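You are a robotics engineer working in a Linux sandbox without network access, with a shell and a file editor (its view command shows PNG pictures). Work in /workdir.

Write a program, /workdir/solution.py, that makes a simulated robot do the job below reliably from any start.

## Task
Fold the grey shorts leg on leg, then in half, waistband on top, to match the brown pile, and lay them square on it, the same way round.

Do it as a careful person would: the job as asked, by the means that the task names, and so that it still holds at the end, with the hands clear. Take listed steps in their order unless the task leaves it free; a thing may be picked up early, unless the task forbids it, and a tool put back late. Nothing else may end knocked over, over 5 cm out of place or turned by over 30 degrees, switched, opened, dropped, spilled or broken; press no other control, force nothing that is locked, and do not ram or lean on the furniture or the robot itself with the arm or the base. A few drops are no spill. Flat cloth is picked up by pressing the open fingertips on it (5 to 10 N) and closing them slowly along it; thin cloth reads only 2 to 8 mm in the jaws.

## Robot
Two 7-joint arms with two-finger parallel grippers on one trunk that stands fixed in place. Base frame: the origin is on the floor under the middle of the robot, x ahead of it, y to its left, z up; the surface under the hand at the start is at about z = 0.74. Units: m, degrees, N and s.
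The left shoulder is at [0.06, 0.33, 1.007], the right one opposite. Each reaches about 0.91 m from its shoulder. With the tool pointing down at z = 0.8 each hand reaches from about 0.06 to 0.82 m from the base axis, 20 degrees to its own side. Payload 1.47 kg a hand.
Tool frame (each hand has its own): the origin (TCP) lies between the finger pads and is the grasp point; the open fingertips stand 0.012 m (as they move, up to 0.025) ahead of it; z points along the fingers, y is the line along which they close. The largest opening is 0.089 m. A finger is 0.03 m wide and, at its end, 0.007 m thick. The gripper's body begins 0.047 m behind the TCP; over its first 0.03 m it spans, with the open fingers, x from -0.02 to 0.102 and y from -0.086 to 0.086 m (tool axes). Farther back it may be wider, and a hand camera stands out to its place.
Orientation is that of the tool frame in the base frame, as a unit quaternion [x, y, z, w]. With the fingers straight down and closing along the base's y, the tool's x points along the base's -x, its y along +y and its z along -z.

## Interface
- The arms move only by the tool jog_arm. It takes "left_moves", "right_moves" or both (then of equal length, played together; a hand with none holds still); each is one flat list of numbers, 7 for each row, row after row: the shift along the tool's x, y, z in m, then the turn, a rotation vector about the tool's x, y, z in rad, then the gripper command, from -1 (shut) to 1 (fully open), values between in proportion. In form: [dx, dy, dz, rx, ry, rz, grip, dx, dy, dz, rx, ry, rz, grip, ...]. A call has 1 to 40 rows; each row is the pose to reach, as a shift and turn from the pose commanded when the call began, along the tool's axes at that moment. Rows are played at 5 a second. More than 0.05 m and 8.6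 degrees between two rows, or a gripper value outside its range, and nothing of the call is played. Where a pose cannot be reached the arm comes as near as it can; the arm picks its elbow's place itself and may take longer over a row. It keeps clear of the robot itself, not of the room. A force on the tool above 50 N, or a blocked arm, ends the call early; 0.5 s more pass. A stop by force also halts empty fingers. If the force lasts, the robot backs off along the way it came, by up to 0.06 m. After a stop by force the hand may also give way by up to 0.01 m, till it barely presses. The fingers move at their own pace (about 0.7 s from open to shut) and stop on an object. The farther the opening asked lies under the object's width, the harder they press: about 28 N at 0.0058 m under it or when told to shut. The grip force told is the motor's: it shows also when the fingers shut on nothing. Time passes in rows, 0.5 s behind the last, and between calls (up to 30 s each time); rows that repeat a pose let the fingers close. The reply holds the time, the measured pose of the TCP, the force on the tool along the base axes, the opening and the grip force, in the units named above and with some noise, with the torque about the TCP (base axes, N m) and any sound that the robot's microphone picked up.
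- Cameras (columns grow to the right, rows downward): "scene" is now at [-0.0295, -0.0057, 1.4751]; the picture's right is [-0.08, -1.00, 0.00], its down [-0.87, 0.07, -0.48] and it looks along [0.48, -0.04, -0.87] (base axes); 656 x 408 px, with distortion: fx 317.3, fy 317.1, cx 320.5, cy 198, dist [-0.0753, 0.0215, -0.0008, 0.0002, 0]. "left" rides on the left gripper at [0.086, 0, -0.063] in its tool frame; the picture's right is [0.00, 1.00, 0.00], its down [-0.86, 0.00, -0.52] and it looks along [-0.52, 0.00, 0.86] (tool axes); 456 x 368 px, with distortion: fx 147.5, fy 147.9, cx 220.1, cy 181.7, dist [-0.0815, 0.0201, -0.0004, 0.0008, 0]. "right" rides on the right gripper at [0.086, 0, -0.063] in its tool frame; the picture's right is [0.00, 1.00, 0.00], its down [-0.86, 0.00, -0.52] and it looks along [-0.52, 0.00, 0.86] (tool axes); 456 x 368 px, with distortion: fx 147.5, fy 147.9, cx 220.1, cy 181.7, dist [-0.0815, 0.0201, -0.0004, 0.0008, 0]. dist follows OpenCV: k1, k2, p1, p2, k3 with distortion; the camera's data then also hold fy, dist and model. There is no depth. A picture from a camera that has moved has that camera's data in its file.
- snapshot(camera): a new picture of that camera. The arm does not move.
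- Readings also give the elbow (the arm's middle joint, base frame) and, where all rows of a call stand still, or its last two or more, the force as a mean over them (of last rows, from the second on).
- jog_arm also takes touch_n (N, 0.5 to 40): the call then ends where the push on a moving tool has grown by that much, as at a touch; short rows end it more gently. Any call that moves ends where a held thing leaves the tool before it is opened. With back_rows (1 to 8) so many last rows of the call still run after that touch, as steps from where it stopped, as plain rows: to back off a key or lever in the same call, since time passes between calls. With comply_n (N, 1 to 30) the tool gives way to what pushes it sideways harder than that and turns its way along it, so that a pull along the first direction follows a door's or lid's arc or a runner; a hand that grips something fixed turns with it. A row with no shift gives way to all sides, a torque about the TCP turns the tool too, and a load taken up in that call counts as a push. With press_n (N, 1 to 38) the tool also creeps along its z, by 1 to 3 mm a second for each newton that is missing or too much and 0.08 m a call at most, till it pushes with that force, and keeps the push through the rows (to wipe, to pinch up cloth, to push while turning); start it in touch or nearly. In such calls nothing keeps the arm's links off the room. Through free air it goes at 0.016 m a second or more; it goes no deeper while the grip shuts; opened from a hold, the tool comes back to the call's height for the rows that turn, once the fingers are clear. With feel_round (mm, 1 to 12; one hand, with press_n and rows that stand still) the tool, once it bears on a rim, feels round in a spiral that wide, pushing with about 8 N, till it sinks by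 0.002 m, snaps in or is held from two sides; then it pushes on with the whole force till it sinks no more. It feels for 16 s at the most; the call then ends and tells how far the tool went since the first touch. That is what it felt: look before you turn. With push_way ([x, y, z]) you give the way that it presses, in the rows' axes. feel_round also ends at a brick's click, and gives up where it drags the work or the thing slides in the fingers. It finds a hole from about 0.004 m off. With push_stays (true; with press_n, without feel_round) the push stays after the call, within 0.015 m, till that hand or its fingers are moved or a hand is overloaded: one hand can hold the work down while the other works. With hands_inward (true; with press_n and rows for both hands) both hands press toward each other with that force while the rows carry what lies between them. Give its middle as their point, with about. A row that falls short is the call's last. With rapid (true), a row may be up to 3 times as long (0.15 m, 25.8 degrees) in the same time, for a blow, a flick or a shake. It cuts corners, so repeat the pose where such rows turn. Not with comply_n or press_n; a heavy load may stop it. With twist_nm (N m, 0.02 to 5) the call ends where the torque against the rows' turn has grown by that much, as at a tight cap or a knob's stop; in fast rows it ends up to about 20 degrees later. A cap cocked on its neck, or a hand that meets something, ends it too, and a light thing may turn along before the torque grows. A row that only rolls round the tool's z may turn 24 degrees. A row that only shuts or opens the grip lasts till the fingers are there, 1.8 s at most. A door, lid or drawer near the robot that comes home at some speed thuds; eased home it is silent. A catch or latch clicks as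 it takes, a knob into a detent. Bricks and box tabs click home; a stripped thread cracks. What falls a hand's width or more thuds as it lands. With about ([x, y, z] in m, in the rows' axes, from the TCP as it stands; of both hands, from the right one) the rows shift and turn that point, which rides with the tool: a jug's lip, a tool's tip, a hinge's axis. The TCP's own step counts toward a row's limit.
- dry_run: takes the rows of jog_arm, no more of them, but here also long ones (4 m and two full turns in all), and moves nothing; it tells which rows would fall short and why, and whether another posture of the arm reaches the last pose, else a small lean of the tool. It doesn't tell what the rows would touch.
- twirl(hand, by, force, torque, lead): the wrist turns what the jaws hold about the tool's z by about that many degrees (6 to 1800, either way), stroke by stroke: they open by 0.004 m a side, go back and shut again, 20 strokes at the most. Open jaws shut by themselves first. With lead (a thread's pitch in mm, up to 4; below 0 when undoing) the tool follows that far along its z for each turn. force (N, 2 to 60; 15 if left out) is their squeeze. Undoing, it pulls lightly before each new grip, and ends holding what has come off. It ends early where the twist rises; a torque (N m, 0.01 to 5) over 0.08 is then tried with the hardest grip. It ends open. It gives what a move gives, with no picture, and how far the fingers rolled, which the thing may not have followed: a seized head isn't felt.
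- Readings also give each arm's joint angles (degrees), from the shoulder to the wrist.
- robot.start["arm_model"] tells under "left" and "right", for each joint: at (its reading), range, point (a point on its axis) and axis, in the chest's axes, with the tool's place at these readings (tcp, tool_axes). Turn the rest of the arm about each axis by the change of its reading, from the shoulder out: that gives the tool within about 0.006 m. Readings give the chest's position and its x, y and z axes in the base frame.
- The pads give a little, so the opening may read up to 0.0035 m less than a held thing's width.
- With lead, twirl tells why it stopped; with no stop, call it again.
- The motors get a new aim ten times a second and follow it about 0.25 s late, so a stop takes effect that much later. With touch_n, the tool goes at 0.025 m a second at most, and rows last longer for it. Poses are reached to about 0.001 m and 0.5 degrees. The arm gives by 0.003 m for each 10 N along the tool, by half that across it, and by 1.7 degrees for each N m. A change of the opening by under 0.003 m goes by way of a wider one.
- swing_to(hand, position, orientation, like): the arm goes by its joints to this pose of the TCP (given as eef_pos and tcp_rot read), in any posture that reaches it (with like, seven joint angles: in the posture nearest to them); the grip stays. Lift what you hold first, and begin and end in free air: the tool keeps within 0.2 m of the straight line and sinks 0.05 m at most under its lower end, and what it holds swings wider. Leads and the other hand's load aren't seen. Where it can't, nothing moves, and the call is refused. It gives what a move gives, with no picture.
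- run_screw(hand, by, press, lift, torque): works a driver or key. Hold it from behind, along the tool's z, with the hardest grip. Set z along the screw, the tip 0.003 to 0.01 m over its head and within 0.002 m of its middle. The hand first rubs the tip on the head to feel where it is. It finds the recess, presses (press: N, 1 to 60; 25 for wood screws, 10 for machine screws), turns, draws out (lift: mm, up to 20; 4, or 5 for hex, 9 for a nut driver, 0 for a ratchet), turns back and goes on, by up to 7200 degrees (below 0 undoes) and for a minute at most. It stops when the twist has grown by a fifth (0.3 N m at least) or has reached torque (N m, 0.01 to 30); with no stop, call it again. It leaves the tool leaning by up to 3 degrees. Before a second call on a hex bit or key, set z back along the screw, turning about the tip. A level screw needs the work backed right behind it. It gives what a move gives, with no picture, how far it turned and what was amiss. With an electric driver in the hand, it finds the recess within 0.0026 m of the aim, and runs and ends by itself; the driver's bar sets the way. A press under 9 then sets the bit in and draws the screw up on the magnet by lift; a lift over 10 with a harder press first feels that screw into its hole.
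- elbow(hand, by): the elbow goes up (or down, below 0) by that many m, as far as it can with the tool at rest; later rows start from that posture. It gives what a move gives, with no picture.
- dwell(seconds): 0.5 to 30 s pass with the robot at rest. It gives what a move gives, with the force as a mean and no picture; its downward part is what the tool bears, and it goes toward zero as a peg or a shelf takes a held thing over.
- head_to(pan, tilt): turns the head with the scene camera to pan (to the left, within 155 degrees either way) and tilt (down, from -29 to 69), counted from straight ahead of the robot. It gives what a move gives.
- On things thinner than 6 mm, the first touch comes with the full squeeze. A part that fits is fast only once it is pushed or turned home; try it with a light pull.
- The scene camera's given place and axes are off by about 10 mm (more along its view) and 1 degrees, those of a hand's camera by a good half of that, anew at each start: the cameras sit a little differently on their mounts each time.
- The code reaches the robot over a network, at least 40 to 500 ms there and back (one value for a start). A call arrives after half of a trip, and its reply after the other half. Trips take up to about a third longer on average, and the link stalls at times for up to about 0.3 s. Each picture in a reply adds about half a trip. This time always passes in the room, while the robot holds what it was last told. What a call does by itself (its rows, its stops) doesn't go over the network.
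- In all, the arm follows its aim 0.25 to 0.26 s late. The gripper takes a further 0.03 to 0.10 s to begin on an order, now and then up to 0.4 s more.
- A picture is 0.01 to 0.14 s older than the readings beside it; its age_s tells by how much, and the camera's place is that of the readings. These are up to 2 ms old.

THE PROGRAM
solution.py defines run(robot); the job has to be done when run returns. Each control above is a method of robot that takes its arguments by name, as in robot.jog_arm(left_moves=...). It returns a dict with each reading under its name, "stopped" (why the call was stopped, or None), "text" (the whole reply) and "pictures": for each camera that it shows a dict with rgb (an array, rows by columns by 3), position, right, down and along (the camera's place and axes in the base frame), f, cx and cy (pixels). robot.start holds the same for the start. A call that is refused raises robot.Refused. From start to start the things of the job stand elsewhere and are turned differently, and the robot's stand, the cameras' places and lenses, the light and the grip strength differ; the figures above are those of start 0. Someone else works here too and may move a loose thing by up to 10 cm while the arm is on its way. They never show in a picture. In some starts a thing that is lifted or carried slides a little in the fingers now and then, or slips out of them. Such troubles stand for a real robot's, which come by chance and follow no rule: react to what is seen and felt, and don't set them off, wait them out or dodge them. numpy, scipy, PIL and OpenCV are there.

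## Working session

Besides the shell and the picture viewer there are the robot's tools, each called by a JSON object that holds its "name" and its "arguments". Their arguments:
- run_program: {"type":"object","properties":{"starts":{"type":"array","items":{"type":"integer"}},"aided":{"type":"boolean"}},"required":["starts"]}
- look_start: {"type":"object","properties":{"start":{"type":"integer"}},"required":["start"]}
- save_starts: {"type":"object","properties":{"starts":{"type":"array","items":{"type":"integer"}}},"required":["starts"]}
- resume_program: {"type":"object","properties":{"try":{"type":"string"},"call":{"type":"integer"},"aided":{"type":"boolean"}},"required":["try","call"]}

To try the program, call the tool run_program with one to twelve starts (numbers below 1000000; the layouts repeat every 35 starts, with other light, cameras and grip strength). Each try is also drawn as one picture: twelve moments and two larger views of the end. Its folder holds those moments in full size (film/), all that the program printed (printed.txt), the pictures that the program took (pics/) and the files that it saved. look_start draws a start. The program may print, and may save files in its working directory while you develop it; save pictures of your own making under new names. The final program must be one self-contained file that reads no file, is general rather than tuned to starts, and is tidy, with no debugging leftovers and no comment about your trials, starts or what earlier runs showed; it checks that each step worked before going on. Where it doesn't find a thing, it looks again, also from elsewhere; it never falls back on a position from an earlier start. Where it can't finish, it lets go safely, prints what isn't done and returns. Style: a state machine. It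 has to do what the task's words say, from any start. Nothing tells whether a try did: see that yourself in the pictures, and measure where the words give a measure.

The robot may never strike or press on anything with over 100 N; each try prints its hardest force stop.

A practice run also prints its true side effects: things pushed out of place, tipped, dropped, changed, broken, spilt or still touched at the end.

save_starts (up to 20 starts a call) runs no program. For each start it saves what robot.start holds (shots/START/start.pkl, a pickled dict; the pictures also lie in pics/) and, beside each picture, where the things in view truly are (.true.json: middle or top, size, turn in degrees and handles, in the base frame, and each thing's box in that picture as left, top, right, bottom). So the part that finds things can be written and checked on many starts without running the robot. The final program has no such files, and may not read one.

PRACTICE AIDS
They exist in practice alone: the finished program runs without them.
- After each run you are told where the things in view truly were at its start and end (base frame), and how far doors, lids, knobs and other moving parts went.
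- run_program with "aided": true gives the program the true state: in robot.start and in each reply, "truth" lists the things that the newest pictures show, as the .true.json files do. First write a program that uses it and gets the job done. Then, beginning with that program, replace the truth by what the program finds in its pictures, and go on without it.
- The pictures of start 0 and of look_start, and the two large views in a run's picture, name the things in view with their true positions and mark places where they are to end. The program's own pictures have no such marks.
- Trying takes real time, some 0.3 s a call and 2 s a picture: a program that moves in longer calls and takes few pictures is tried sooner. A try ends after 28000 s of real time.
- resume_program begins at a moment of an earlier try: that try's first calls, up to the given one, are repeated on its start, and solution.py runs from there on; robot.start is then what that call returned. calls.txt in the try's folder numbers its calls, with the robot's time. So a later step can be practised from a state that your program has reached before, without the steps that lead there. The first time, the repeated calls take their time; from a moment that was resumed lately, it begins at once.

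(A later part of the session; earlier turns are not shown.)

View /workdir/out/h.png

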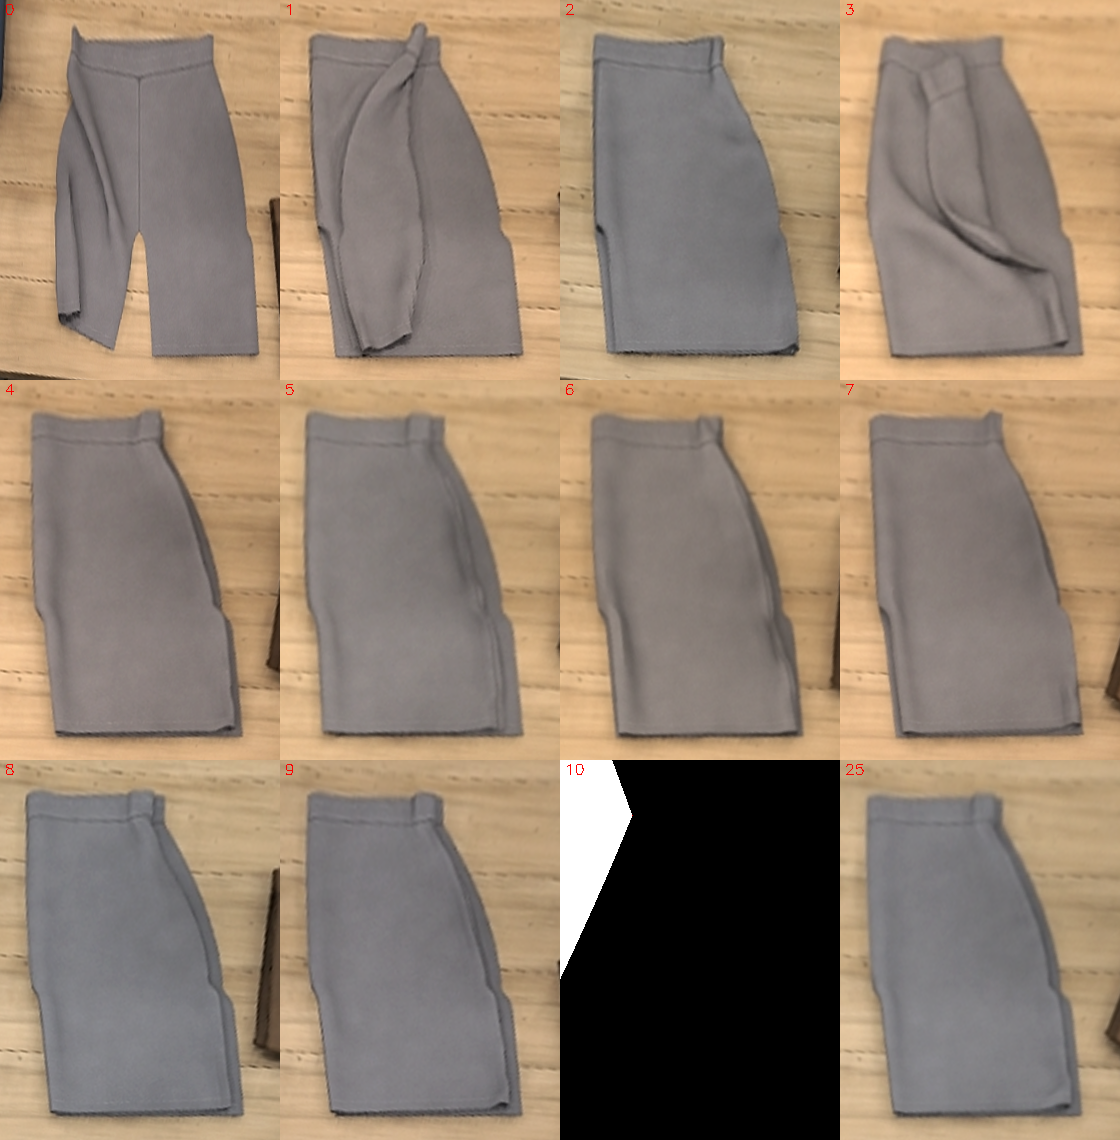

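```bash
cd /workdir; ls; ls dev; cat dev/build.sh; wc -l dev/p_*.py; cat dev/p_head.py dev/p_job.py
```

```text
dev
out
pics
runs
shots
solution.py
start0
_extra.py
build.sh
clean.py
col.py
e1.py
e2.py
e3.py
e4.py
e5.py
ev.py
ev1.py
faults.py
fin.py
geo.py
half.py
kin.py
ksim.py
lay.py
lib0.py
mont.py
ov.py
p_debug.py
p_head.py
p_job.py
p_motion.py
p_vision.py
piles.py
pr.sh
res.py
sheet.py
t_ch.py
t_k2.py
t_kin.py
t_rel.py
t_sur.py
t_vis.py
t_x.py
v2
var.py
x1.py
#!/bin/bash
cd /workdir; cat dev/p_head.py dev/p_vision.py dev/p_motion.py dev/p_job.py > dev/clean.py
if [ "$1" == clean ]; then cp dev/clean.py solution.py; else cat dev/clean.py dev/p_debug.py $1 > solution.py; fi
python3 -c "import runpy; runpy.run_path('solution.py')" && echo built; date
   82 dev/p_debug.py
   57 dev/p_head.py
  343 dev/p_job.py
  208 dev/p_motion.py
  367 dev/p_vision.py
 1057 total
"""Fold the grey shorts leg on leg, then in half, and lay them on the brown pile."""
import re
from contextlib import suppress
from dataclasses import dataclass

import cv2
import numpy as np
from scipy.ndimage import distance_transform_edt, gaussian_filter, map_coordinates
from scipy.optimize import least_squares
from scipy.spatial.transform import Rotation as Rot

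HANDS = ("left", "right")
FULL_OPENING = 0.089
FINGER_WIDTH = 0.03
TIP = 0.025             # shut fingertips, ahead of the TCP
HAND_CAMERA = (0.086, 0, -0.088)    # from the shut fingertips, in the tool's axes
WRIST_BACK = 0.247      # wrist, behind the TCP along the tool
WRIST_ASIDE = 0.076     # wrist, off the tool's axis
WRIST_REACH = 0.641     # wrist, from the shoulder with the arm all but straight
DOWN = Rot.from_quat([0, 1, 0, 0])


def unit(v):
    return np.asarray(v, float) / np.linalg.norm(v)


def heading(v):
    return float(np.degrees(np.arctan2(v[1], v[0])))


def wrap(degrees):
    return (degrees + 180) % 360 - 180


@dataclass
class Frame:
    """A frame on the table: u points to the waistband, v to the left of that."""
    origin: np.ndarray
    yaw: float

    @property
    def axes(self):
        c, s = np.cos(np.radians(self.yaw)), np.sin(np.radians(self.yaw))
        return np.array([[c, s], [-s, c]])

    def at(self, u, v, z):
        return np.append(self.origin + np.array([u, v]) @ self.axes, z)

    def way(self, u, v, z):
        return np.append(np.array([u, v]) @ self.axes, z)

    def local(self, points):
        return (np.asarray(points)[..., :2] - self.origin) @ self.axes.T

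    def world(self, points):
        return self.origin + np.asarray(points) @ self.axes


# ---------------------------------------------------------------- the job

BITE = 0.038            # cloth gathered at a corner
END_INSET = 0.022       # of the fingers' middle from the hem and from the waist
RIDGE = 0.085           # cloth gathered along the cross fold
SIDE_INSET = 0.028      # of the fingers' middle from the cross fold's ends
BOTH_LEGS = 0.0058      # least opening of jaws that hold a ridge of both legs
LOOP = 0.01             # length that the cross fold takes up
ROLL = {"left": 35, "right": 0}     # lean of the fingers along the cross fold, for the left arm's reach
PITCH = {"left": 0, "right": 20}    # their lean away from the robot as they lay it down
POSTURE = {"left": (40, 25, 0, 110, 0, 45, -50), "right": (-20, 10, 30, 135, 0, 40, 100)}
HEAD_POSES = ((-8, 58), (-28, 52), (14, 52), (-8, 44))
STEPS = ("fold the shorts leg on leg", "fold them in half", "lay them square on the pile")
MOST_TILT = 22          # of the cross fold as it is laid down


@dataclass
class Ridge:
    """The cross fold as the hands hold it."""
    left: np.ndarray    # the left hand's fingertips
    yaw: float
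    tilt: float = 0.0   # right end up
    laid: float = 0.0   # share of the shorts that lies on the pile

    def way_to(self, other):
        return [Ridge(self.left + (other.left - self.left) * share, self.yaw + wrap(other.yaw - self.yaw) * share,
                      self.tilt + (other.tilt - self.tilt) * share) for share in np.linspace(0.1, 1, 10)]


class Job:
    """Each state is a method that returns the next one; None ends the job."""

    def __init__(self, robot):
        self.robot, self.arms = robot, Arms(robot)
        self.mounts = {name: np.zeros(6) for name in ("scene",) + HANDS}
        self.table = Table(np.ones(GRID.shape[:2], bool), 0.74)
        self.open = self.half = self.pile = self.pile_z = None
        self.ridge = self.span = self.left_end = self.top_length = None
        self.steps_done = 0

    def run(self):
        state, troubles = self.prepare, 0
        while state:
            print(state.__name__)
            try:
                state = state()
            except (Trouble, self.robot.Refused) as trouble:
                print("  trouble:", trouble)
                troubles += 1
                self.withdraw()
                state = self.survey if troubles < 5 else None
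        left_over = STEPS[self.steps_done:]
        print("Not done: " + "; ".join(left_over) if left_over else "Done.")

    def withdraw(self):
        """Set down what the hands hold, let go and lift them clear."""
        arms, troubles = self.arms, (Trouble, self.robot.Refused)
        held, arms.holding = list(arms.holding), set()
        low = (self.pile_z or self.table.z) + 0.025
        if held:
            with suppress(*troubles):
                arms.move({h: arms.raised(h, min(low - arms.pose(h).tip[2], 0)) for h in held}, speed=0.1)
            with suppress(*troubles):
                arms.let_go(held)
        with suppress(*troubles):
            arms.move({h: arms.raised(h, max(low + 0.1 - arms.pose(h).tip[2], 0)) for h in HANDS}, speed=0.1)

    # looking

    def view(self, camera, z=None, picture=None):
        picture = picture or self.robot.snapshot(camera=camera)["pictures"][camera]
        spheres = robot_spheres(self.arms.reading, self.arms.model)
        return TopView(remounted(picture, self.mounts[camera]), spheres, self.table.z + 0.005 if z is None else z, self.table)

    def scene_views(self, z=None):
        """Views of the table with the arms out of the way, each with the head turned elsewhere."""
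        for pan, tilt in HEAD_POSES:
            self.park(HANDS)
            self.arms.reading = self.robot.head_to(pan=pan, tilt=tilt)
            yield self.view("scene", z)

    def park(self, hands):
        for hand in hands:
            if np.linalg.norm(self.arms.pose(hand).tip - parking(hand).tip) > 0.02:
                self.arms.swing(hand, parking(hand))

    def packet_from_above(self, cloth, place, yaw, z):
        """The folded shorts of this colour, seen by the right hand's camera, which moves till it is over them."""
        rot = facing(yaw, leaning(11, yaw))
        for height in (0.38, 0.38, 0.44):
            pose = Pose(np.append(place, z + height) - rot.apply(HAND_CAMERA), rot)
            self.arms.swing("right", pose)
            self.arms.move({"right": pose}, opening=FULL_OPENING, rest=1)
            view = self.view("right", z)
            outline = outline_of(getattr(view, cloth))
            if outline is not None:
                packet = find_packet(outline) if view.whole(outline) else None
                if packet and np.linalg.norm(packet.frame.origin - place) < 0.08:
                    return packet
                place = outline.mean(0)
        return None

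    # states

    def prepare(self):
        """Find the table, and how the cameras sit on their mounts."""
        moments = [{name: self.view(name, picture=self.robot.start["pictures"][name]) for name in self.mounts}]
        scene = next(self.scene_views())
        moments.append({"scene": scene, **{hand: self.view(hand) for hand in HANDS}})
        self.mounts = calibrate(moments)
        self.table.top = self.view("scene", self.table.z).table()
        return self.survey

    def survey(self):
        """See how the shorts lie and go on from there."""
        self.steps_done = 0
        for view in self.scene_views():
            outline = outline_of(view.grey)
            if not view.whole(outline):
                continue
            shorts = find_open_shorts(outline)
            if shorts:
                self.open = shorts
                return self.take_hem
            self.half = self.open and find_half_shorts(outline, self.open)
            if self.half:
                self.steps_done = 1
                return self.measure_pile
        print("  no shorts are to be seen that lie open or leg on leg")
        return self.inspect if self.ridge else None

    def take_corner(self, hand, corner, inward):
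        """Gather the side edge next to a corner (inward is +1 at the hem, -1 at the waist); gives the cloth's height."""
        arms, frame = self.arms, self.open.frame
        u = frame.local(corner)[0] + inward * END_INSET
        opening = BITE + 0.012
        pose = arms.level_jaws(hand, frame.at(u, self.open.edges(u)[0] - BITE + opening / 2, self.table.z + 0.015), frame.yaw)
        over = arms.aim(hand, pose.tip + [0, 0, 0.09], frame.yaw)
        arms.move({hand: [over.shifted([0, 0, 0.06]), over]}, opening=opening)
        arms.move({hand: pose.shifted([0, 0, 0.015])}, speed=0.15)
        view = self.view(hand)
        view.seen &= np.linalg.norm(GRID - corner, axis=-1) < 0.16
        if view.departure(self.open.outline) > 0.0006:
            raise Trouble("the shorts have been moved")
        height = arms.touch(hand, self.table.z - 0.02)
        across = pose.rot.apply([0, 1, 0])
        arms.pinch({hand: -across * np.sign(across[:2] @ frame.axes[1]) * (opening - 0.006) / 2})
        return height

    def take_hem(self):
        """The right hand takes the left leg's outer hem corner and leans out of the left arm's way."""
        arms, frame = self.arms, self.open.frame
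        arms.move({"left": arms.aim("left", np.array([0.38, 0.66, 1.05]), 0),
                   "right": arms.aim("right", np.append(frame.origin + [0.06, 0], self.table.z + 0.2), frame.yaw)})
        self.table.z = self.take_corner("right", self.open.hem["left"], 1) - 0.0036
        u, v = frame.local(arms.pose("right").tip)
        arms.move({"right": arms.aim("right", frame.at(u, v - 0.004, self.table.z + 0.035), frame.yaw, leaning(40, frame.yaw + 90))}, speed=0.1)
        return self.take_waist

    def take_waist(self):
        """The left hand takes the waistband's left corner."""
        arms = self.arms
        arms.move({"left": arms.aim("left", np.append(self.open.waist["left"] + [-0.1, 0.2], 1.03), self.open.frame.yaw)})
        self.take_corner("left", self.open.waist["left"], -1)
        return self.fold_legs

    def fold_legs(self):
        """Carry both corners over in an arc and lay them on the other leg's."""
        arms, shorts, frame = self.arms, self.open, self.open.frame
        ways = {}
        for hand, corner, inward, short in (("right", shorts.hem["right"], 1, 0.022), ("left", shorts.waist["right"], -1, 0.008)):
            start = frame.local(arms.pose(hand).tip)
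            end = frame.local(corner) + [inward * (END_INSET + 0.003), BITE + short]
            ways[hand] = [arms.pose(hand)]
            for share in np.linspace(0.1, 1, 10):
                u, v = start + (end - start) * (1 - np.cos(np.pi * share)) / 2
                z = self.table.z + 0.015 + 0.012 * share + 0.8 * start[1] * np.sin(np.pi * share)
                if hand == "right":
                    ways[hand].append(arms.aim(hand, frame.at(u, v, z), frame.yaw, leaning(40 - 8 * share, frame.yaw + 90)))
                else:
                    ways[hand].append(arms.aim(hand, frame.at(u, v, z), frame.yaw - 15 * share))
        try:
            arms.move(ways, speed=0.15)
        except LostHold:
            self.end_arc(ways)
        arms.let_go(HANDS)
        arms.move({"left": arms.aim("left", arms.pose("left").tip + [0, 0, 0.09], frame.yaw - 15),
                   "right": arms.pose("right").shifted(frame.way(0, -0.04, 0.09))}, speed=0.12)
        arms.move({"left": parking("left")})
        return self.smooth

    def end_arc(self, ways):
        """After a slip: finish the arc if the dropped corner is well past the middle, else lay the other one back."""
        arms = self.arms
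        reached = np.argmin([np.linalg.norm(pose.tip - arms.pose("right").tip) for pose in ways["right"]])
        if reached > 0.6 * len(ways["right"]):
            arms.move({h: way[reached:] for h, way in ways.items()}, speed=0.15)
        else:
            arms.move({h: way[reached::-1] for h, way in ways.items()}, speed=0.15)
            raise Trouble("a corner slipped out of the fingers")

    def smooth(self):
        """Hold the top leg down and brush its outer edge outward, so that it does not stay turned back."""
        arms, frame = self.arms, self.open.frame
        length = frame.local(self.open.waist["right"])[0]
        for u in length * np.array([0.5, 0.24, 0.74, 0.04, 0.95]):
            edge = self.open.edges(u)[1]
            held = min(edge + 0.2, -0.015)
            hold = arms.aim("left", frame.at(u, held, self.table.z + 0.03), frame.yaw, leaning(35, frame.yaw - 90))
            stroke = [arms.aim("right", frame.at(u, v, self.table.z + 0.0135), frame.yaw) for v in np.linspace(held - 0.09, edge, 3)]
            stroke = [p.shifted([0, 0, FINGER_WIDTH / 2 * abs(p.rot.apply([1, 0, 0])[2])]) for p in stroke]
            arms.move({"left": [hold.shifted([0, 0, 0.025]), hold], "right": [stroke[0].shifted([0, 0, 0.04]), stroke[0]]}, opening=0)
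            arms.touch("left", self.table.z - 0.01)
            arms.move({"right": stroke[1:] + [stroke[-1].shifted([0, 0, 0.045])]}, speed=0.08)
            arms.move({"left": hold.shifted([0, 0, 0.025])})
        arms.move({"left": arms.raised("left", 0.08), "right": arms.pose("right").shifted([-0.03, 0, 0.08])})
        return self.survey

    def measure_pile(self):
        """Find the pile, feel how high it is and see from above how it lies."""
        arms, z = self.arms, self.table.z + 0.03
        outlines = (outline_of(view.brown) for view in self.scene_views(z))
        piles = (self.packet_from_above("brown", outline.mean(0), 0, z) for outline in outlines if outline is not None)
        pile = next(filter(None, piles), None)
        if not pile:
            print("  the pile is nowhere to be seen")
            return None
        arms.move({"right": [arms.aim("right", np.append(pile.frame.origin, z + above), 0) for above in (0.2, 0.04)]}, opening=0)
        self.pile_z = arms.touch("right", self.table.z, force=2) + 0.002
        arms.move({"right": arms.raised("right", 0.1)})
        self.pile = self.packet_from_above("brown", pile.frame.origin, 0, self.pile_z - 0.004)
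        if not self.pile or np.linalg.norm(self.pile.frame.origin - pile.frame.origin) > 0.06:
            raise Trouble("the pile has been moved")
        return self.take_middle

    def astride_ridge(self, ridge):
        """Both hands' poses on the cross fold. The middle of what a hand grips keeps its place, however far it has to lean."""
        frame, tilt, poses = Frame(ridge.left[:2], ridge.yaw), np.radians(ridge.tilt), {}
        along = frame.way(0, -np.cos(tilt), np.sin(tilt))
        for hand, place in zip(HANDS, (ridge.left, ridge.left + along * self.span)):
            roll, pitch = np.radians(ROLL[hand]) + tilt, np.radians(PITCH[hand] * ridge.laid)
            wanted, aside = frame.way(np.cos(roll) * np.sin(pitch), -np.sin(roll), -np.cos(roll) * np.cos(pitch)), 0.0
            for _ in range(3):
                poses[hand] = self.arms.aim(hand, place + along * aside, ridge.yaw - 90, wanted, astride)
                aside = TIP * (poses[hand].rot.apply([0, 0, 1]) - wanted) @ along
        return poses

    def move_ridge(self, way, **options):
        """Take the cross fold through these places."""
        poses = [self.astride_ridge(ridge) for ridge in way]
        self.arms.move({h: [both[h] for both in poses] for h in HANDS}, **options)
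        self.ridge = way[-1]

    def take_middle(self):
        """Pinch both ends of the line for the cross fold."""
        arms, half, frame = self.arms, self.half, self.half.frame
        self.top_length = (half.length / 2 + self.pile.length) / 2
        u = -self.top_length - LOOP
        left, right = half.edges(u)
        self.span = left - right - 2 * SIDE_INSET
        over = self.astride_ridge(Ridge(frame.at(u, left - SIDE_INSET, self.table.z + 0.16), frame.yaw))
        for hand in ("right", "left"):
            arms.swing(hand, over[hand], POSTURE[hand])
        arms.move(self.astride_ridge(Ridge(frame.at(u, left - SIDE_INSET, self.table.z + 0.035), frame.yaw)), opening=RIDGE)
        if self.view("scene").departure(half.outline) > 0.005:
            raise Trouble("the shorts have been moved")
        for hand in HANDS:
            arms.touch(hand, self.table.z - 0.02)
        arms.pinch({h: np.zeros(3) for h in HANDS})
        if any(arms.reading[h + "_opening"] < BOTH_LEGS for h in HANDS):
            arms.unpinch(HANDS, RIDGE)
            raise Trouble("the pinch caught the top leg only")
        self.ridge = Ridge(arms.pose("left").tip, frame.yaw)
        self.span = np.linalg.norm((arms.pose("right").tip - self.ridge.left)[:2])
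        across = frame.local(half.outline)[:, 1]
        self.left_end = frame.local(self.ridge.left)[1] - (across.max() + across.min()) / 2
        return self.lift

    def draped(self, laid):
        """The cross fold when this share of the shorts lies on the pile.

        Where the left arm is too short, the cloth rises from the pile along a slanting line: that tilts the fold
        and brings it to the left, while the part that lies stays square."""
        frame = self.pile.frame
        u = np.interp(laid, (0, 1), (self.top_length / 2 - 0.01, RIDGE / 2 - self.top_length / 2))
        hang = np.interp(laid, (0, 1), (self.top_length + LOOP - RIDGE / 2 + 0.01, 0.022))
        for step in np.arange(0, 2 * MOST_TILT + 60, 0.5):
            tilt, back = min(step, MOST_TILT), max(step - MOST_TILT, 0) * 0.002
            sin, cos = np.sin(np.radians(tilt)), np.cos(np.radians(tilt))
            left = frame.at(u - hang * sin ** 2 - back, self.left_end + hang * sin * cos, self.pile_z + hang * cos)
            if self.arms.shortfall("left", left + frame.way(0, -0.008, 0)) <= 0:
                break
        return Ridge(left, frame.yaw + tilt, tilt, laid)

    def lift(self):
        """Raise the fold line, so that waist and legs hang together."""
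        top = Ridge(np.append(self.ridge.left[:2], self.pile_z + self.top_length + 0.015), self.ridge.yaw)
        self.move_ridge(self.ridge.way_to(top), speed=0.12, ease=2)
        self.steps_done = 2
        return self.carry

    def carry(self):
        """Bring the hanging shorts over the pile's far edge, and follow the pile if it has been moved."""
        for _ in range(4):
            over = self.draped(0)
            over.left[2] += 0.04
            self.move_ridge(self.ridge.way_to(over), speed=0.15, ease=4, rest=3)
            self.view("scene")
            pile, gain = relocated(self.view("right", self.pile_z - 0.004), self.pile)
            print("  relocated", self.pile.frame.local(pile.frame.origin), pile.frame.yaw - self.pile.frame.yaw, round(gain, 4), "tilt", over.tilt)
            if gain < 0.003:
                return self.lay
            print("  the pile has been moved")
            self.pile = pile
        raise Trouble("the pile does not stay in one place")

    def lay(self):
        """Set the waistband down, draw the fold down to the pile's near edge, let go and stroke the fold over."""
        arms, frame = self.arms, self.pile.frame
        self.move_ridge([self.draped(laid) for laid in np.linspace(0, 1, 21)], speed=0.1, ease=2)
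        self.view("scene")
        arms.let_go(HANDS, 0.03)
        arms.move({h: [arms.pose(h).shifted(frame.way(-0.035, 0, up)) for up in (0.004, 0.04)] for h in HANDS}, speed=0.06)
        arms.move({"left": arms.pose("left").shifted([0.04, 0.06, 0.1]), "right": arms.pose("right").shifted([0.06, 0, 0.1])})
        self.park(["left"])
        return self.inspect

    def inspect(self):
        """Measure how the folded shorts lie on the pile."""
        pile = self.pile
        packet = self.packet_from_above("grey", pile.frame.origin, pile.frame.yaw, self.pile_z + 0.008)
        if packet:
            offset, turn = pile.frame.local(packet.frame.origin), wrap(packet.frame.yaw - pile.frame.yaw)
            print(f"  {packet.length:.3f} x {packet.width:.3f} m on a pile of {pile.length:.3f} x {pile.width:.3f} m, "
                  f"{offset[0] * 1000:.0f} mm along, {offset[1] * 1000:.0f} mm across, turned by {turn:.0f} degrees")
            self.steps_done = 3 if np.linalg.norm(offset) < 0.03 and abs(turn) < 10 else 2
        self.park(HANDS)
        return None


def run(robot):
    Job(robot).run()
```

```bash
cd /workdir; cat dev/p_motion.py; cat dev/p_debug.py; cat dev/half.py; ls runs | tail -40
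```

```text
# ---------------------------------------------------------------- moving

class Trouble(Exception):
    """A step did not work."""


class LostHold(Trouble):
    """The cloth has left a hand."""


@dataclass
class Pose:
    tip: np.ndarray     # of the shut fingers
    rot: Rot

    @property
    def tcp(self):
        return self.tip - self.rot.apply([0, 0, TIP])

    def shifted(self, by):
        return Pose(self.tip + by, self.rot)

    def toward(self, other, share):
        turn = Rot.from_rotvec((self.rot.inv() * other.rot).as_rotvec() * share)
        return Pose(self.tip + (other.tip - self.tip) * share, self.rot * turn)


def leaning(lean, toward):
    """Direction of fingers that lean from straight down toward a heading."""
    lean, toward = np.radians([lean, toward])
    return np.array([np.sin(lean) * np.cos(toward), np.sin(lean) * np.sin(toward), -np.cos(lean)])


def facing(camera, direction):
    """Tool orientation: fingers down with the camera toward a heading, then tipped into the direction."""
    axis = np.cross([0, 0, -1], direction)
    tip_over = Rot.from_rotvec(axis / max(np.linalg.norm(axis), 1e-9) * np.arccos(np.clip(-direction[2], -1, 1)))
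    return tip_over * Rot.from_euler("z", camera + 180, degrees=True) * DOWN


def astride(ridge, direction):
    """Tool orientation with the fingers in this direction and the jaws across a ridge; the camera is toward the ridge's heading."""
    across = unit(np.cross(direction, leaning(90, ridge)))
    return Rot.from_matrix(np.c_[np.cross(across, direction), across, direction])


def parking(hand):
    """A pose that leaves the scene camera a free view of the table."""
    return Pose(np.array([0.52, 0.27 if hand == "left" else -0.27, 1.08]), facing(0, leaning(0, 0)))


def grip_command(opening):
    return float(np.clip(2 * opening / FULL_OPENING - 1, -1, 1))


def tip_lag(opening):
    """How far the open fingertips stand behind the shut ones."""
    return 0.013 * (opening / FULL_OPENING) ** 2.5


class Arms:
    def __init__(self, robot):
        self.robot, self.reading, self.model = robot, robot.start, robot.start["arm_model"]
        self.opening = {h: self.reading[h + "_opening"] for h in HANDS}
        self.shoulder = {h: np.add(self.reading["chest position"], self.model[h]["point"][0]) for h in HANDS}
        self.holding = set()

    def pose(self, hand):
        rot = Rot.from_quat(self.reading[hand + "_tcp_rot"])
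        return Pose(self.reading[hand + "_eef_pos"] + rot.apply([0, 0, TIP]), rot)

    def has_cloth(self, hand):
        return self.reading[hand + "_opening"] > 0.0012

    # reach

    def stretch(self, hand, tip, direction):
        """By how much the arm is too short for this pose (below 0: to spare)."""
        wrist = tip - direction * (TIP + WRIST_BACK) - self.shoulder[hand]
        along = wrist @ direction
        return np.hypot(along, np.linalg.norm(wrist - along * direction) - WRIST_ASIDE) - WRIST_REACH

    def farthest_direction(self, hand, tip):
        line = tip - self.shoulder[hand]
        rise = np.degrees(np.arcsin(unit(line)[2]))
        return leaning(90 + rise - np.degrees(np.arctan(WRIST_ASIDE / (TIP + WRIST_BACK))), heading(line))

    def shortfall(self, hand, tip):
        return self.stretch(hand, tip, self.farthest_direction(hand, tip))

    def aim(self, hand, tip, camera, wanted=(0, 0, -1), orient=facing):
        """The pose asked for, leaned away from the shoulder as far as the reach requires."""
        tip = tip - unit(tip - self.shoulder[hand]) * max(self.shortfall(hand, tip), 0)
        wanted, farthest = np.asarray(wanted), self.farthest_direction(hand, tip)
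        for share in np.linspace(0, 1, 101):
            direction = unit(wanted + (farthest - wanted) * share)
            if self.stretch(hand, tip, direction) < -0.012 * (1 - share):
                break
        return Pose(tip, orient(camera, direction))

    def raised(self, hand, by):
        """The hand's pose higher up (or lower down), drawn in toward the shoulder as far as the reach requires."""
        pose = self.pose(hand).shifted([0, 0, by])
        for _ in range(3):
            excess = max(self.stretch(hand, pose.tip, pose.rot.apply([0, 0, 1])), 0)
            pose = pose.shifted(np.append(unit((self.shoulder[hand] - pose.tip)[:2]) * excess, 0))
        return pose

    def level_jaws(self, hand, tip, camera):
        """A pose within reach that has both fingertips at the same height, as near upright as can be."""
        options = [(lean, turn) for lean in range(-20, 51, 2) for turn in range(-45, 46, 5)]
        for lean, turn in sorted(options, key=lambda o: abs(o[0]) + 0.7 * abs(o[1])):
            direction = leaning(lean, camera + turn)
            if self.stretch(hand, tip, direction) < -0.003:
                return Pose(tip, facing(camera + turn, direction))
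        raise Trouble(f"the cloth is out of the {hand} hand's reach")

    # motion

    def play(self, rows, **options):
        """Run rows of (pose, opening), one list for each hand that moves."""
        first, count = 0, len(next(iter(rows.values())))
        while first < count:
            moves = {}
            for hand, part in rows.items():
                now, numbers = self.pose(hand), []
                for pose, opening in part[first:first + 40]:
                    numbers += [*now.rot.inv().apply(pose.tcp - now.tcp), *(now.rot.inv() * pose.rot).as_rotvec(), grip_command(opening)]
                    self.opening[hand] = opening
                moves[hand + "_moves"] = [float(n) for n in numbers]
            self.reading = self.robot.jog_arm(**moves, **options)
            lost = [h for h in HANDS if h in self.holding and not self.has_cloth(h)]
            if lost:
                self.holding -= set(lost)
                raise LostHold("the cloth has left the " + " and the ".join(lost) + " hand")
            if self.reading["stopped"]:
                if "touch_n" in options:
                    return
                raise Trouble(self.reading["stopped"])
            short = re.search(r"out of reach.*?row (\d+)", self.reading["text"])
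            first += int(short[1]) if short else 40
            if short and any(np.linalg.norm(self.pose(h).tip - part[first - 1][0].tip) > 0.02 for h, part in rows.items()):
                raise Trouble("an arm fell short of its way")

    def move(self, ways, speed=0.2, opening=None, ease=1, rest=0, **options):
        """Take each hand through its poses (as many for one as for the other), easing in and out over some rows."""
        ways = {h: [self.pose(h)] + (way if isinstance(way, list) else [way]) for h, way in ways.items()}
        legs = np.max([[max(np.linalg.norm(b.tcp - a.tcp) / (speed / 5), (a.rot.inv() * b.rot).magnitude() / np.radians(7.5), 1e-3)
                        for a, b in zip(way, way[1:])] for way in ways.values()], 0)
        marks = np.append(0, np.cumsum(legs))
        pace = np.convolve(np.ones(int(np.ceil(marks[-1]))), np.ones(ease + 1))
        places = np.interp(np.cumsum(pace) / pace.sum() * marks[-1], marks, np.arange(len(marks)))
        places = np.append(places, [places[-1]] * rest)
        index = np.minimum(places.astype(int), len(legs) - 1)
        self.play({h: [(way[i].toward(way[i + 1], place - i), self.opening[h] if opening is None or h in self.holding else opening)
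                       for i, place in zip(index, places)] for h, way in ways.items()}, **options)

    def swing(self, hand, pose, like=(10, 0, 0, 90, 0, 90, 0)):
        """Go to a pose in free air, with the arm in the posture nearest to these joint angles."""
        try:
            self.reading = self.robot.swing_to(hand=hand, position=pose.tcp.tolist(), orientation=pose.rot.as_quat().tolist(),
                                               like=[float(angle) for angle in like])
        except self.robot.Refused:
            self.move({hand: pose})

    def touch(self, hand, lowest, force=2.5):
        """Lower the hand till it feels what is under it; gives the height of its lowest point."""
        pose = self.pose(hand)
        self.move({hand: pose.shifted([0, 0, lowest - pose.tip[2]])}, speed=0.012, touch_n=force)
        if not self.reading["stopped"]:
            raise Trouble("there is nothing under the fingers")
        pose = self.pose(hand)
        return pose.tip[2] + tip_lag(self.opening[hand]) - FINGER_WIDTH / 2 * abs(pose.rot.apply([1, 0, 0])[2])

    def pinch(self, drifts, force=7):
        """Press the open fingertips on the cloth and shut them slowly, each hand drifting by its vector meanwhile."""
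        rows = {}
        for hand, drift in drifts.items():
            pose, start = self.pose(hand), self.opening[hand]
            openings = [start] * 3 + list(np.arange(start, 0.013, -0.006))
            rows[hand] = [(pose.shifted(drift * (1 - opening / start) / (1 - openings[-1] / start)), opening) for opening in openings]
        self.play(rows, press_n=force)
        self.set_jaws(drifts, 0)
        for hand in drifts:
            self.tighten(hand)
        self.holding |= {h for h in drifts if self.has_cloth(h)}
        if not self.holding >= set(drifts):
            raise Trouble("the pinch caught no cloth")

    def tighten(self, hand):
        """Cloth yields after the jaws have stopped on it, so squeeze again from where they stand."""
        for _ in range(3):
            if self.reading[hand + "_finger_force"] < 17:
                self.set_jaws([hand], max(self.reading[hand + "_opening"], 0.0035))
                self.set_jaws([hand], 0)

    def unpinch(self, hands, opening):
        """Spread pinched cloth out again."""
        self.holding -= set(hands)
        self.play({h: [(self.pose(h), step) for step in np.linspace(0.014, opening, 12)] for h in hands}, press_n=4)

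    def set_jaws(self, hands, opening):
        self.play({h: [(self.pose(h), opening)] for h in hands})

    def let_go(self, hands, opening=0.035):
        self.holding -= set(hands)
        self.set_jaws(hands, opening)

# ======== development wrapper ========
import pickle, time, traceback
np.set_printoptions(precision=3,suppress=True,linewidth=200)
RESUME=None; exp=None
import builtins
_dbg=[]
def print(*a,**k):
    line=' '.join(str(x) for x in a); _dbg.append(line)
    if not line.startswith(('   ','real time')) and line not in STATES or 'MOVED' in line or 'STOP' in line or 'REFUSED' in line: builtins.print(line[:200])
def grey_truth(t):
    if not t: return None
    for x in (t['things'] if isinstance(t,dict) else t):
        if 'grey' in x['name']: return x
class Spy:
    def __init__(s,r): s._r=r; s.start=r.start; s.Refused=r.Refused; s.n=0; s.log=[]; s.seen={}; s.t0=time.time()
    def __getattr__(s,k):
        f=getattr(s._r,k)
        def g(**a):
            try: o=f(**a)
            except s.Refused as e:
                s.n+=1; print(f"   [{s.n}] {k} REFUSED {e}"); raise
            s.n+=1
            t=o.get('truth'); t=(t['things'] if isinstance(t,dict) else t) or []
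            for x in t:
                if 'grey' not in x['name']:
                    key=(x['name'],round(x['centre'][2],2)); old=s.seen.get(key)
                    if old is None or np.linalg.norm(np.subtract(old,x['centre']))>0.003:
                        print('       THING' if old is None else '       MOVED',x['name'],x['centre'],x.get('yaw')); s.seen[key]=x['centre']
            if 'left_eef_pos' in o:
                s.log.append((s.n,k,{x:y for x,y in o.items() if x not in('pictures','text')}))
                st=o['stopped']; st='' if not st else ('touch' if 'as much as was asked' in st else 'STOP '+st)
                extra=[l for l in o['text'].split('\n') if not l.startswith(('t:','left_','right_','chest','head','left joints','right joints')) and 'as much as was asked' not in l and l.strip()]
                print(f"   [{s.n}] {k} t={o['t']} "+' | '.join(f"{h[0].upper()} {np.array(o[h+'_eef_pos'])} o={o[h+'_opening']*1000:.1f}/{o[h+'_finger_force']:.0f} F={np.round(o[h+'_contact_force'],0)}" for h in HANDS if h+'_moves' in a or k!='jog_arm'),st,*extra)
            else:
                s.log.append((s.n,k,{**{x:y for x,y in a.items() if 'moves' not in x},'truth':o.get('truth')}))
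                print(f"   [{s.n}] {k} {a if k!='dry_run' else o['text']}")
                x=grey_truth(o.get('truth'))
                if x and a.get('camera')=='scene': print('       truth',x['centre'],'own',x['own_corners'],'neck',x['neck'],'top',x['top_z'],'open',x['lies_open'])
            return o
        return g
def plain(v):
    if isinstance(v,Rot): return ('Rot',v.as_quat())
    if hasattr(v,'__dataclass_fields__'): return ('DC',type(v).__name__,{k:plain(x) for k,x in v.__dict__.items()})
    if isinstance(v,dict): return {k:plain(x) for k,x in v.items()}
    if isinstance(v,TopView) or callable(v): return None
    return v
def unplain(v):
    if isinstance(v,tuple) and len(v) and isinstance(v[0],str):
        if v[0]=='Rot': return Rot.from_quat(v[1])
        if v[0]=='DC':
            o=object.__new__(globals()[v[1]]); o.__dict__.update({k:unplain(x) for k,x in v[2].items()}); return o
    if isinstance(v,dict): return {k:unplain(x) for k,x in v.items()}
    return v
def dump(job,spy):
    return {'job':plain({k:v for k,v in job.__dict__.items() if k not in('robot','arms') and not callable(v)}),'holding':set(job.arms.holding),'opening':dict(job.arms.opening),'n':spy.n}
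def run(robot):
    spy=Spy(robot)
    if RESUME:
        st,last,model=RESUME[1]; spy.start={**last,'arm_model':model}; spy.n=st['n']; spy.log.append((spy.n,'resume',last))
    job=Job(spy); states=[]
    for name in [n for n in dir(Job) if n in STATES]:
        def wrapf(f,name=name):
            def g():
                states.append((name,dump(job,spy))); r=f()
                if name=='survey':
                    if job.open: print('    open',job.open.frame,job.open.hem,job.open.waist,job.table.z)
                    if job.half: print('    half',job.half.frame,job.half.length)
                if name=='measure_pile' and job.pile: print('    pile',job.pile.frame,job.pile.length,job.pile.width,job.pile_z)
                return r
            g.__name__=name; return g
        setattr(job,name,wrapf(getattr(job,name)))
    if RESUME:
        job.__dict__.update({k:v for k,v in unplain(st['job']).items() if k not in STATES}); job.arms.holding=st['holding']; job.arms.opening=st['opening']
        job.prepare=getattr(job,RESUME[0])
    try:
        if exp: exp(job)
        else: job.run()
    finally:
        pickle.dump({'log':spy.log,'states':states,'model':spy.start['arm_model'],'start':{k:v for k,v in spy.start.items() if k!='pictures'}},open('log.pkl','wb'))
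        print('real time',time.time()-spy.t0); open('debug.txt','w').write('\n'.join(_dbg)+'\n')
STATES='prepare survey take_hem take_waist fold_legs smooth measure_pile take_middle lift carry lay inspect'.split()
"""half.py PREFIX: the shorts after the first fold (rectified scene view) and the true corner gaps."""
from t_ch import *
ims=[]
for r in sorted(glob.glob(f'/workdir/runs/{sys.argv[1]}*'),key=lambda r:int(r.split('start')[-1])):
    d=pickle.load(open(r+'/log.pkl','rb')); S=d['states']; names=[n for n,_ in S]
    k=[i for i,n in enumerate(names) if n=='survey']; k=[i for i in k if i and names[i-1]=='smooth'] or k[-1:]
    n0=S[k[0]][1]['n']; J=un(S[k[0]][1]['job'])
    snaps=[(n,x) for n,kk,x in d['log'] if kk=='snapshot' and x['camera']=='scene']; pics=sorted(glob.glob(r+'/pics/*_scene.png'))[1:]
    (n,x),p=[(s,p) for s,p in zip(snaps,pics) if s[0]>n0][0]
    pic=remounted(load(p),J['mounts']['scene']); F=J['open'].frame
    U,V=np.meshgrid(np.linspace(0.53,-0.04,380),np.linspace(0.05,-0.37,280) if names[k[0]-1]=='smooth' else np.linspace(0.37,-0.37,280),indexing='ij')
    c,w,_=project(pic,np.dstack([F.world(np.dstack([U,V])),np.full(U.shape,0.746)]))
    im=cv2.remap(pic['rgb'],c.astype(np.float32),w.astype(np.float32),cv2.INTER_CUBIC)[:,:,::-1]; im=np.clip(im*(125/np.median(im[150:250,90:150])),0,255).astype(np.uint8)
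    cv2.putText(im,r.split('start')[-1],(4,14),0,0.5,(0,0,255),1); ims.append(im)
    t=x.get('truth')
    if t:
        g=[y for y in (t['things'] if isinstance(t,dict) else t) if 'grey' in y['name']][0]; c=np.array(g['own_corners'])
        print(r.split('start')[-1],'hem',np.round((F.local(c[0])-F.local(c[1]))*1000),c[0,2],'waist',np.round((F.local(c[3])-F.local(c[2]))*1000),'neck v',round(F.local(g['neck'])[1]*1000))
ims+=[ims[0]*0]*(-len(ims)%4)
cv2.imwrite('/workdir/out/h.png',np.vstack([np.hstack(ims[i:i+4]) for i in range(0,len(ims),4)]))
012_start30
012_start5
012_start6
013_start40
013_start42
013_start43
013_start44
013_start45
013_start46
013_start47
013_start48
013_start54
013_start60
013_start62
013_start63
015_start124
015_start130
015_start159
015_start165
015_start194
015_start200
015_start229
015_start264
015_start299
015_start334
015_start89
015_start95
016_start89
017_start0
017_start1
017_start10
017_start2
017_start25
017_start3
017_start4
017_start5
017_start6
017_start7
017_start8
017_start9
```

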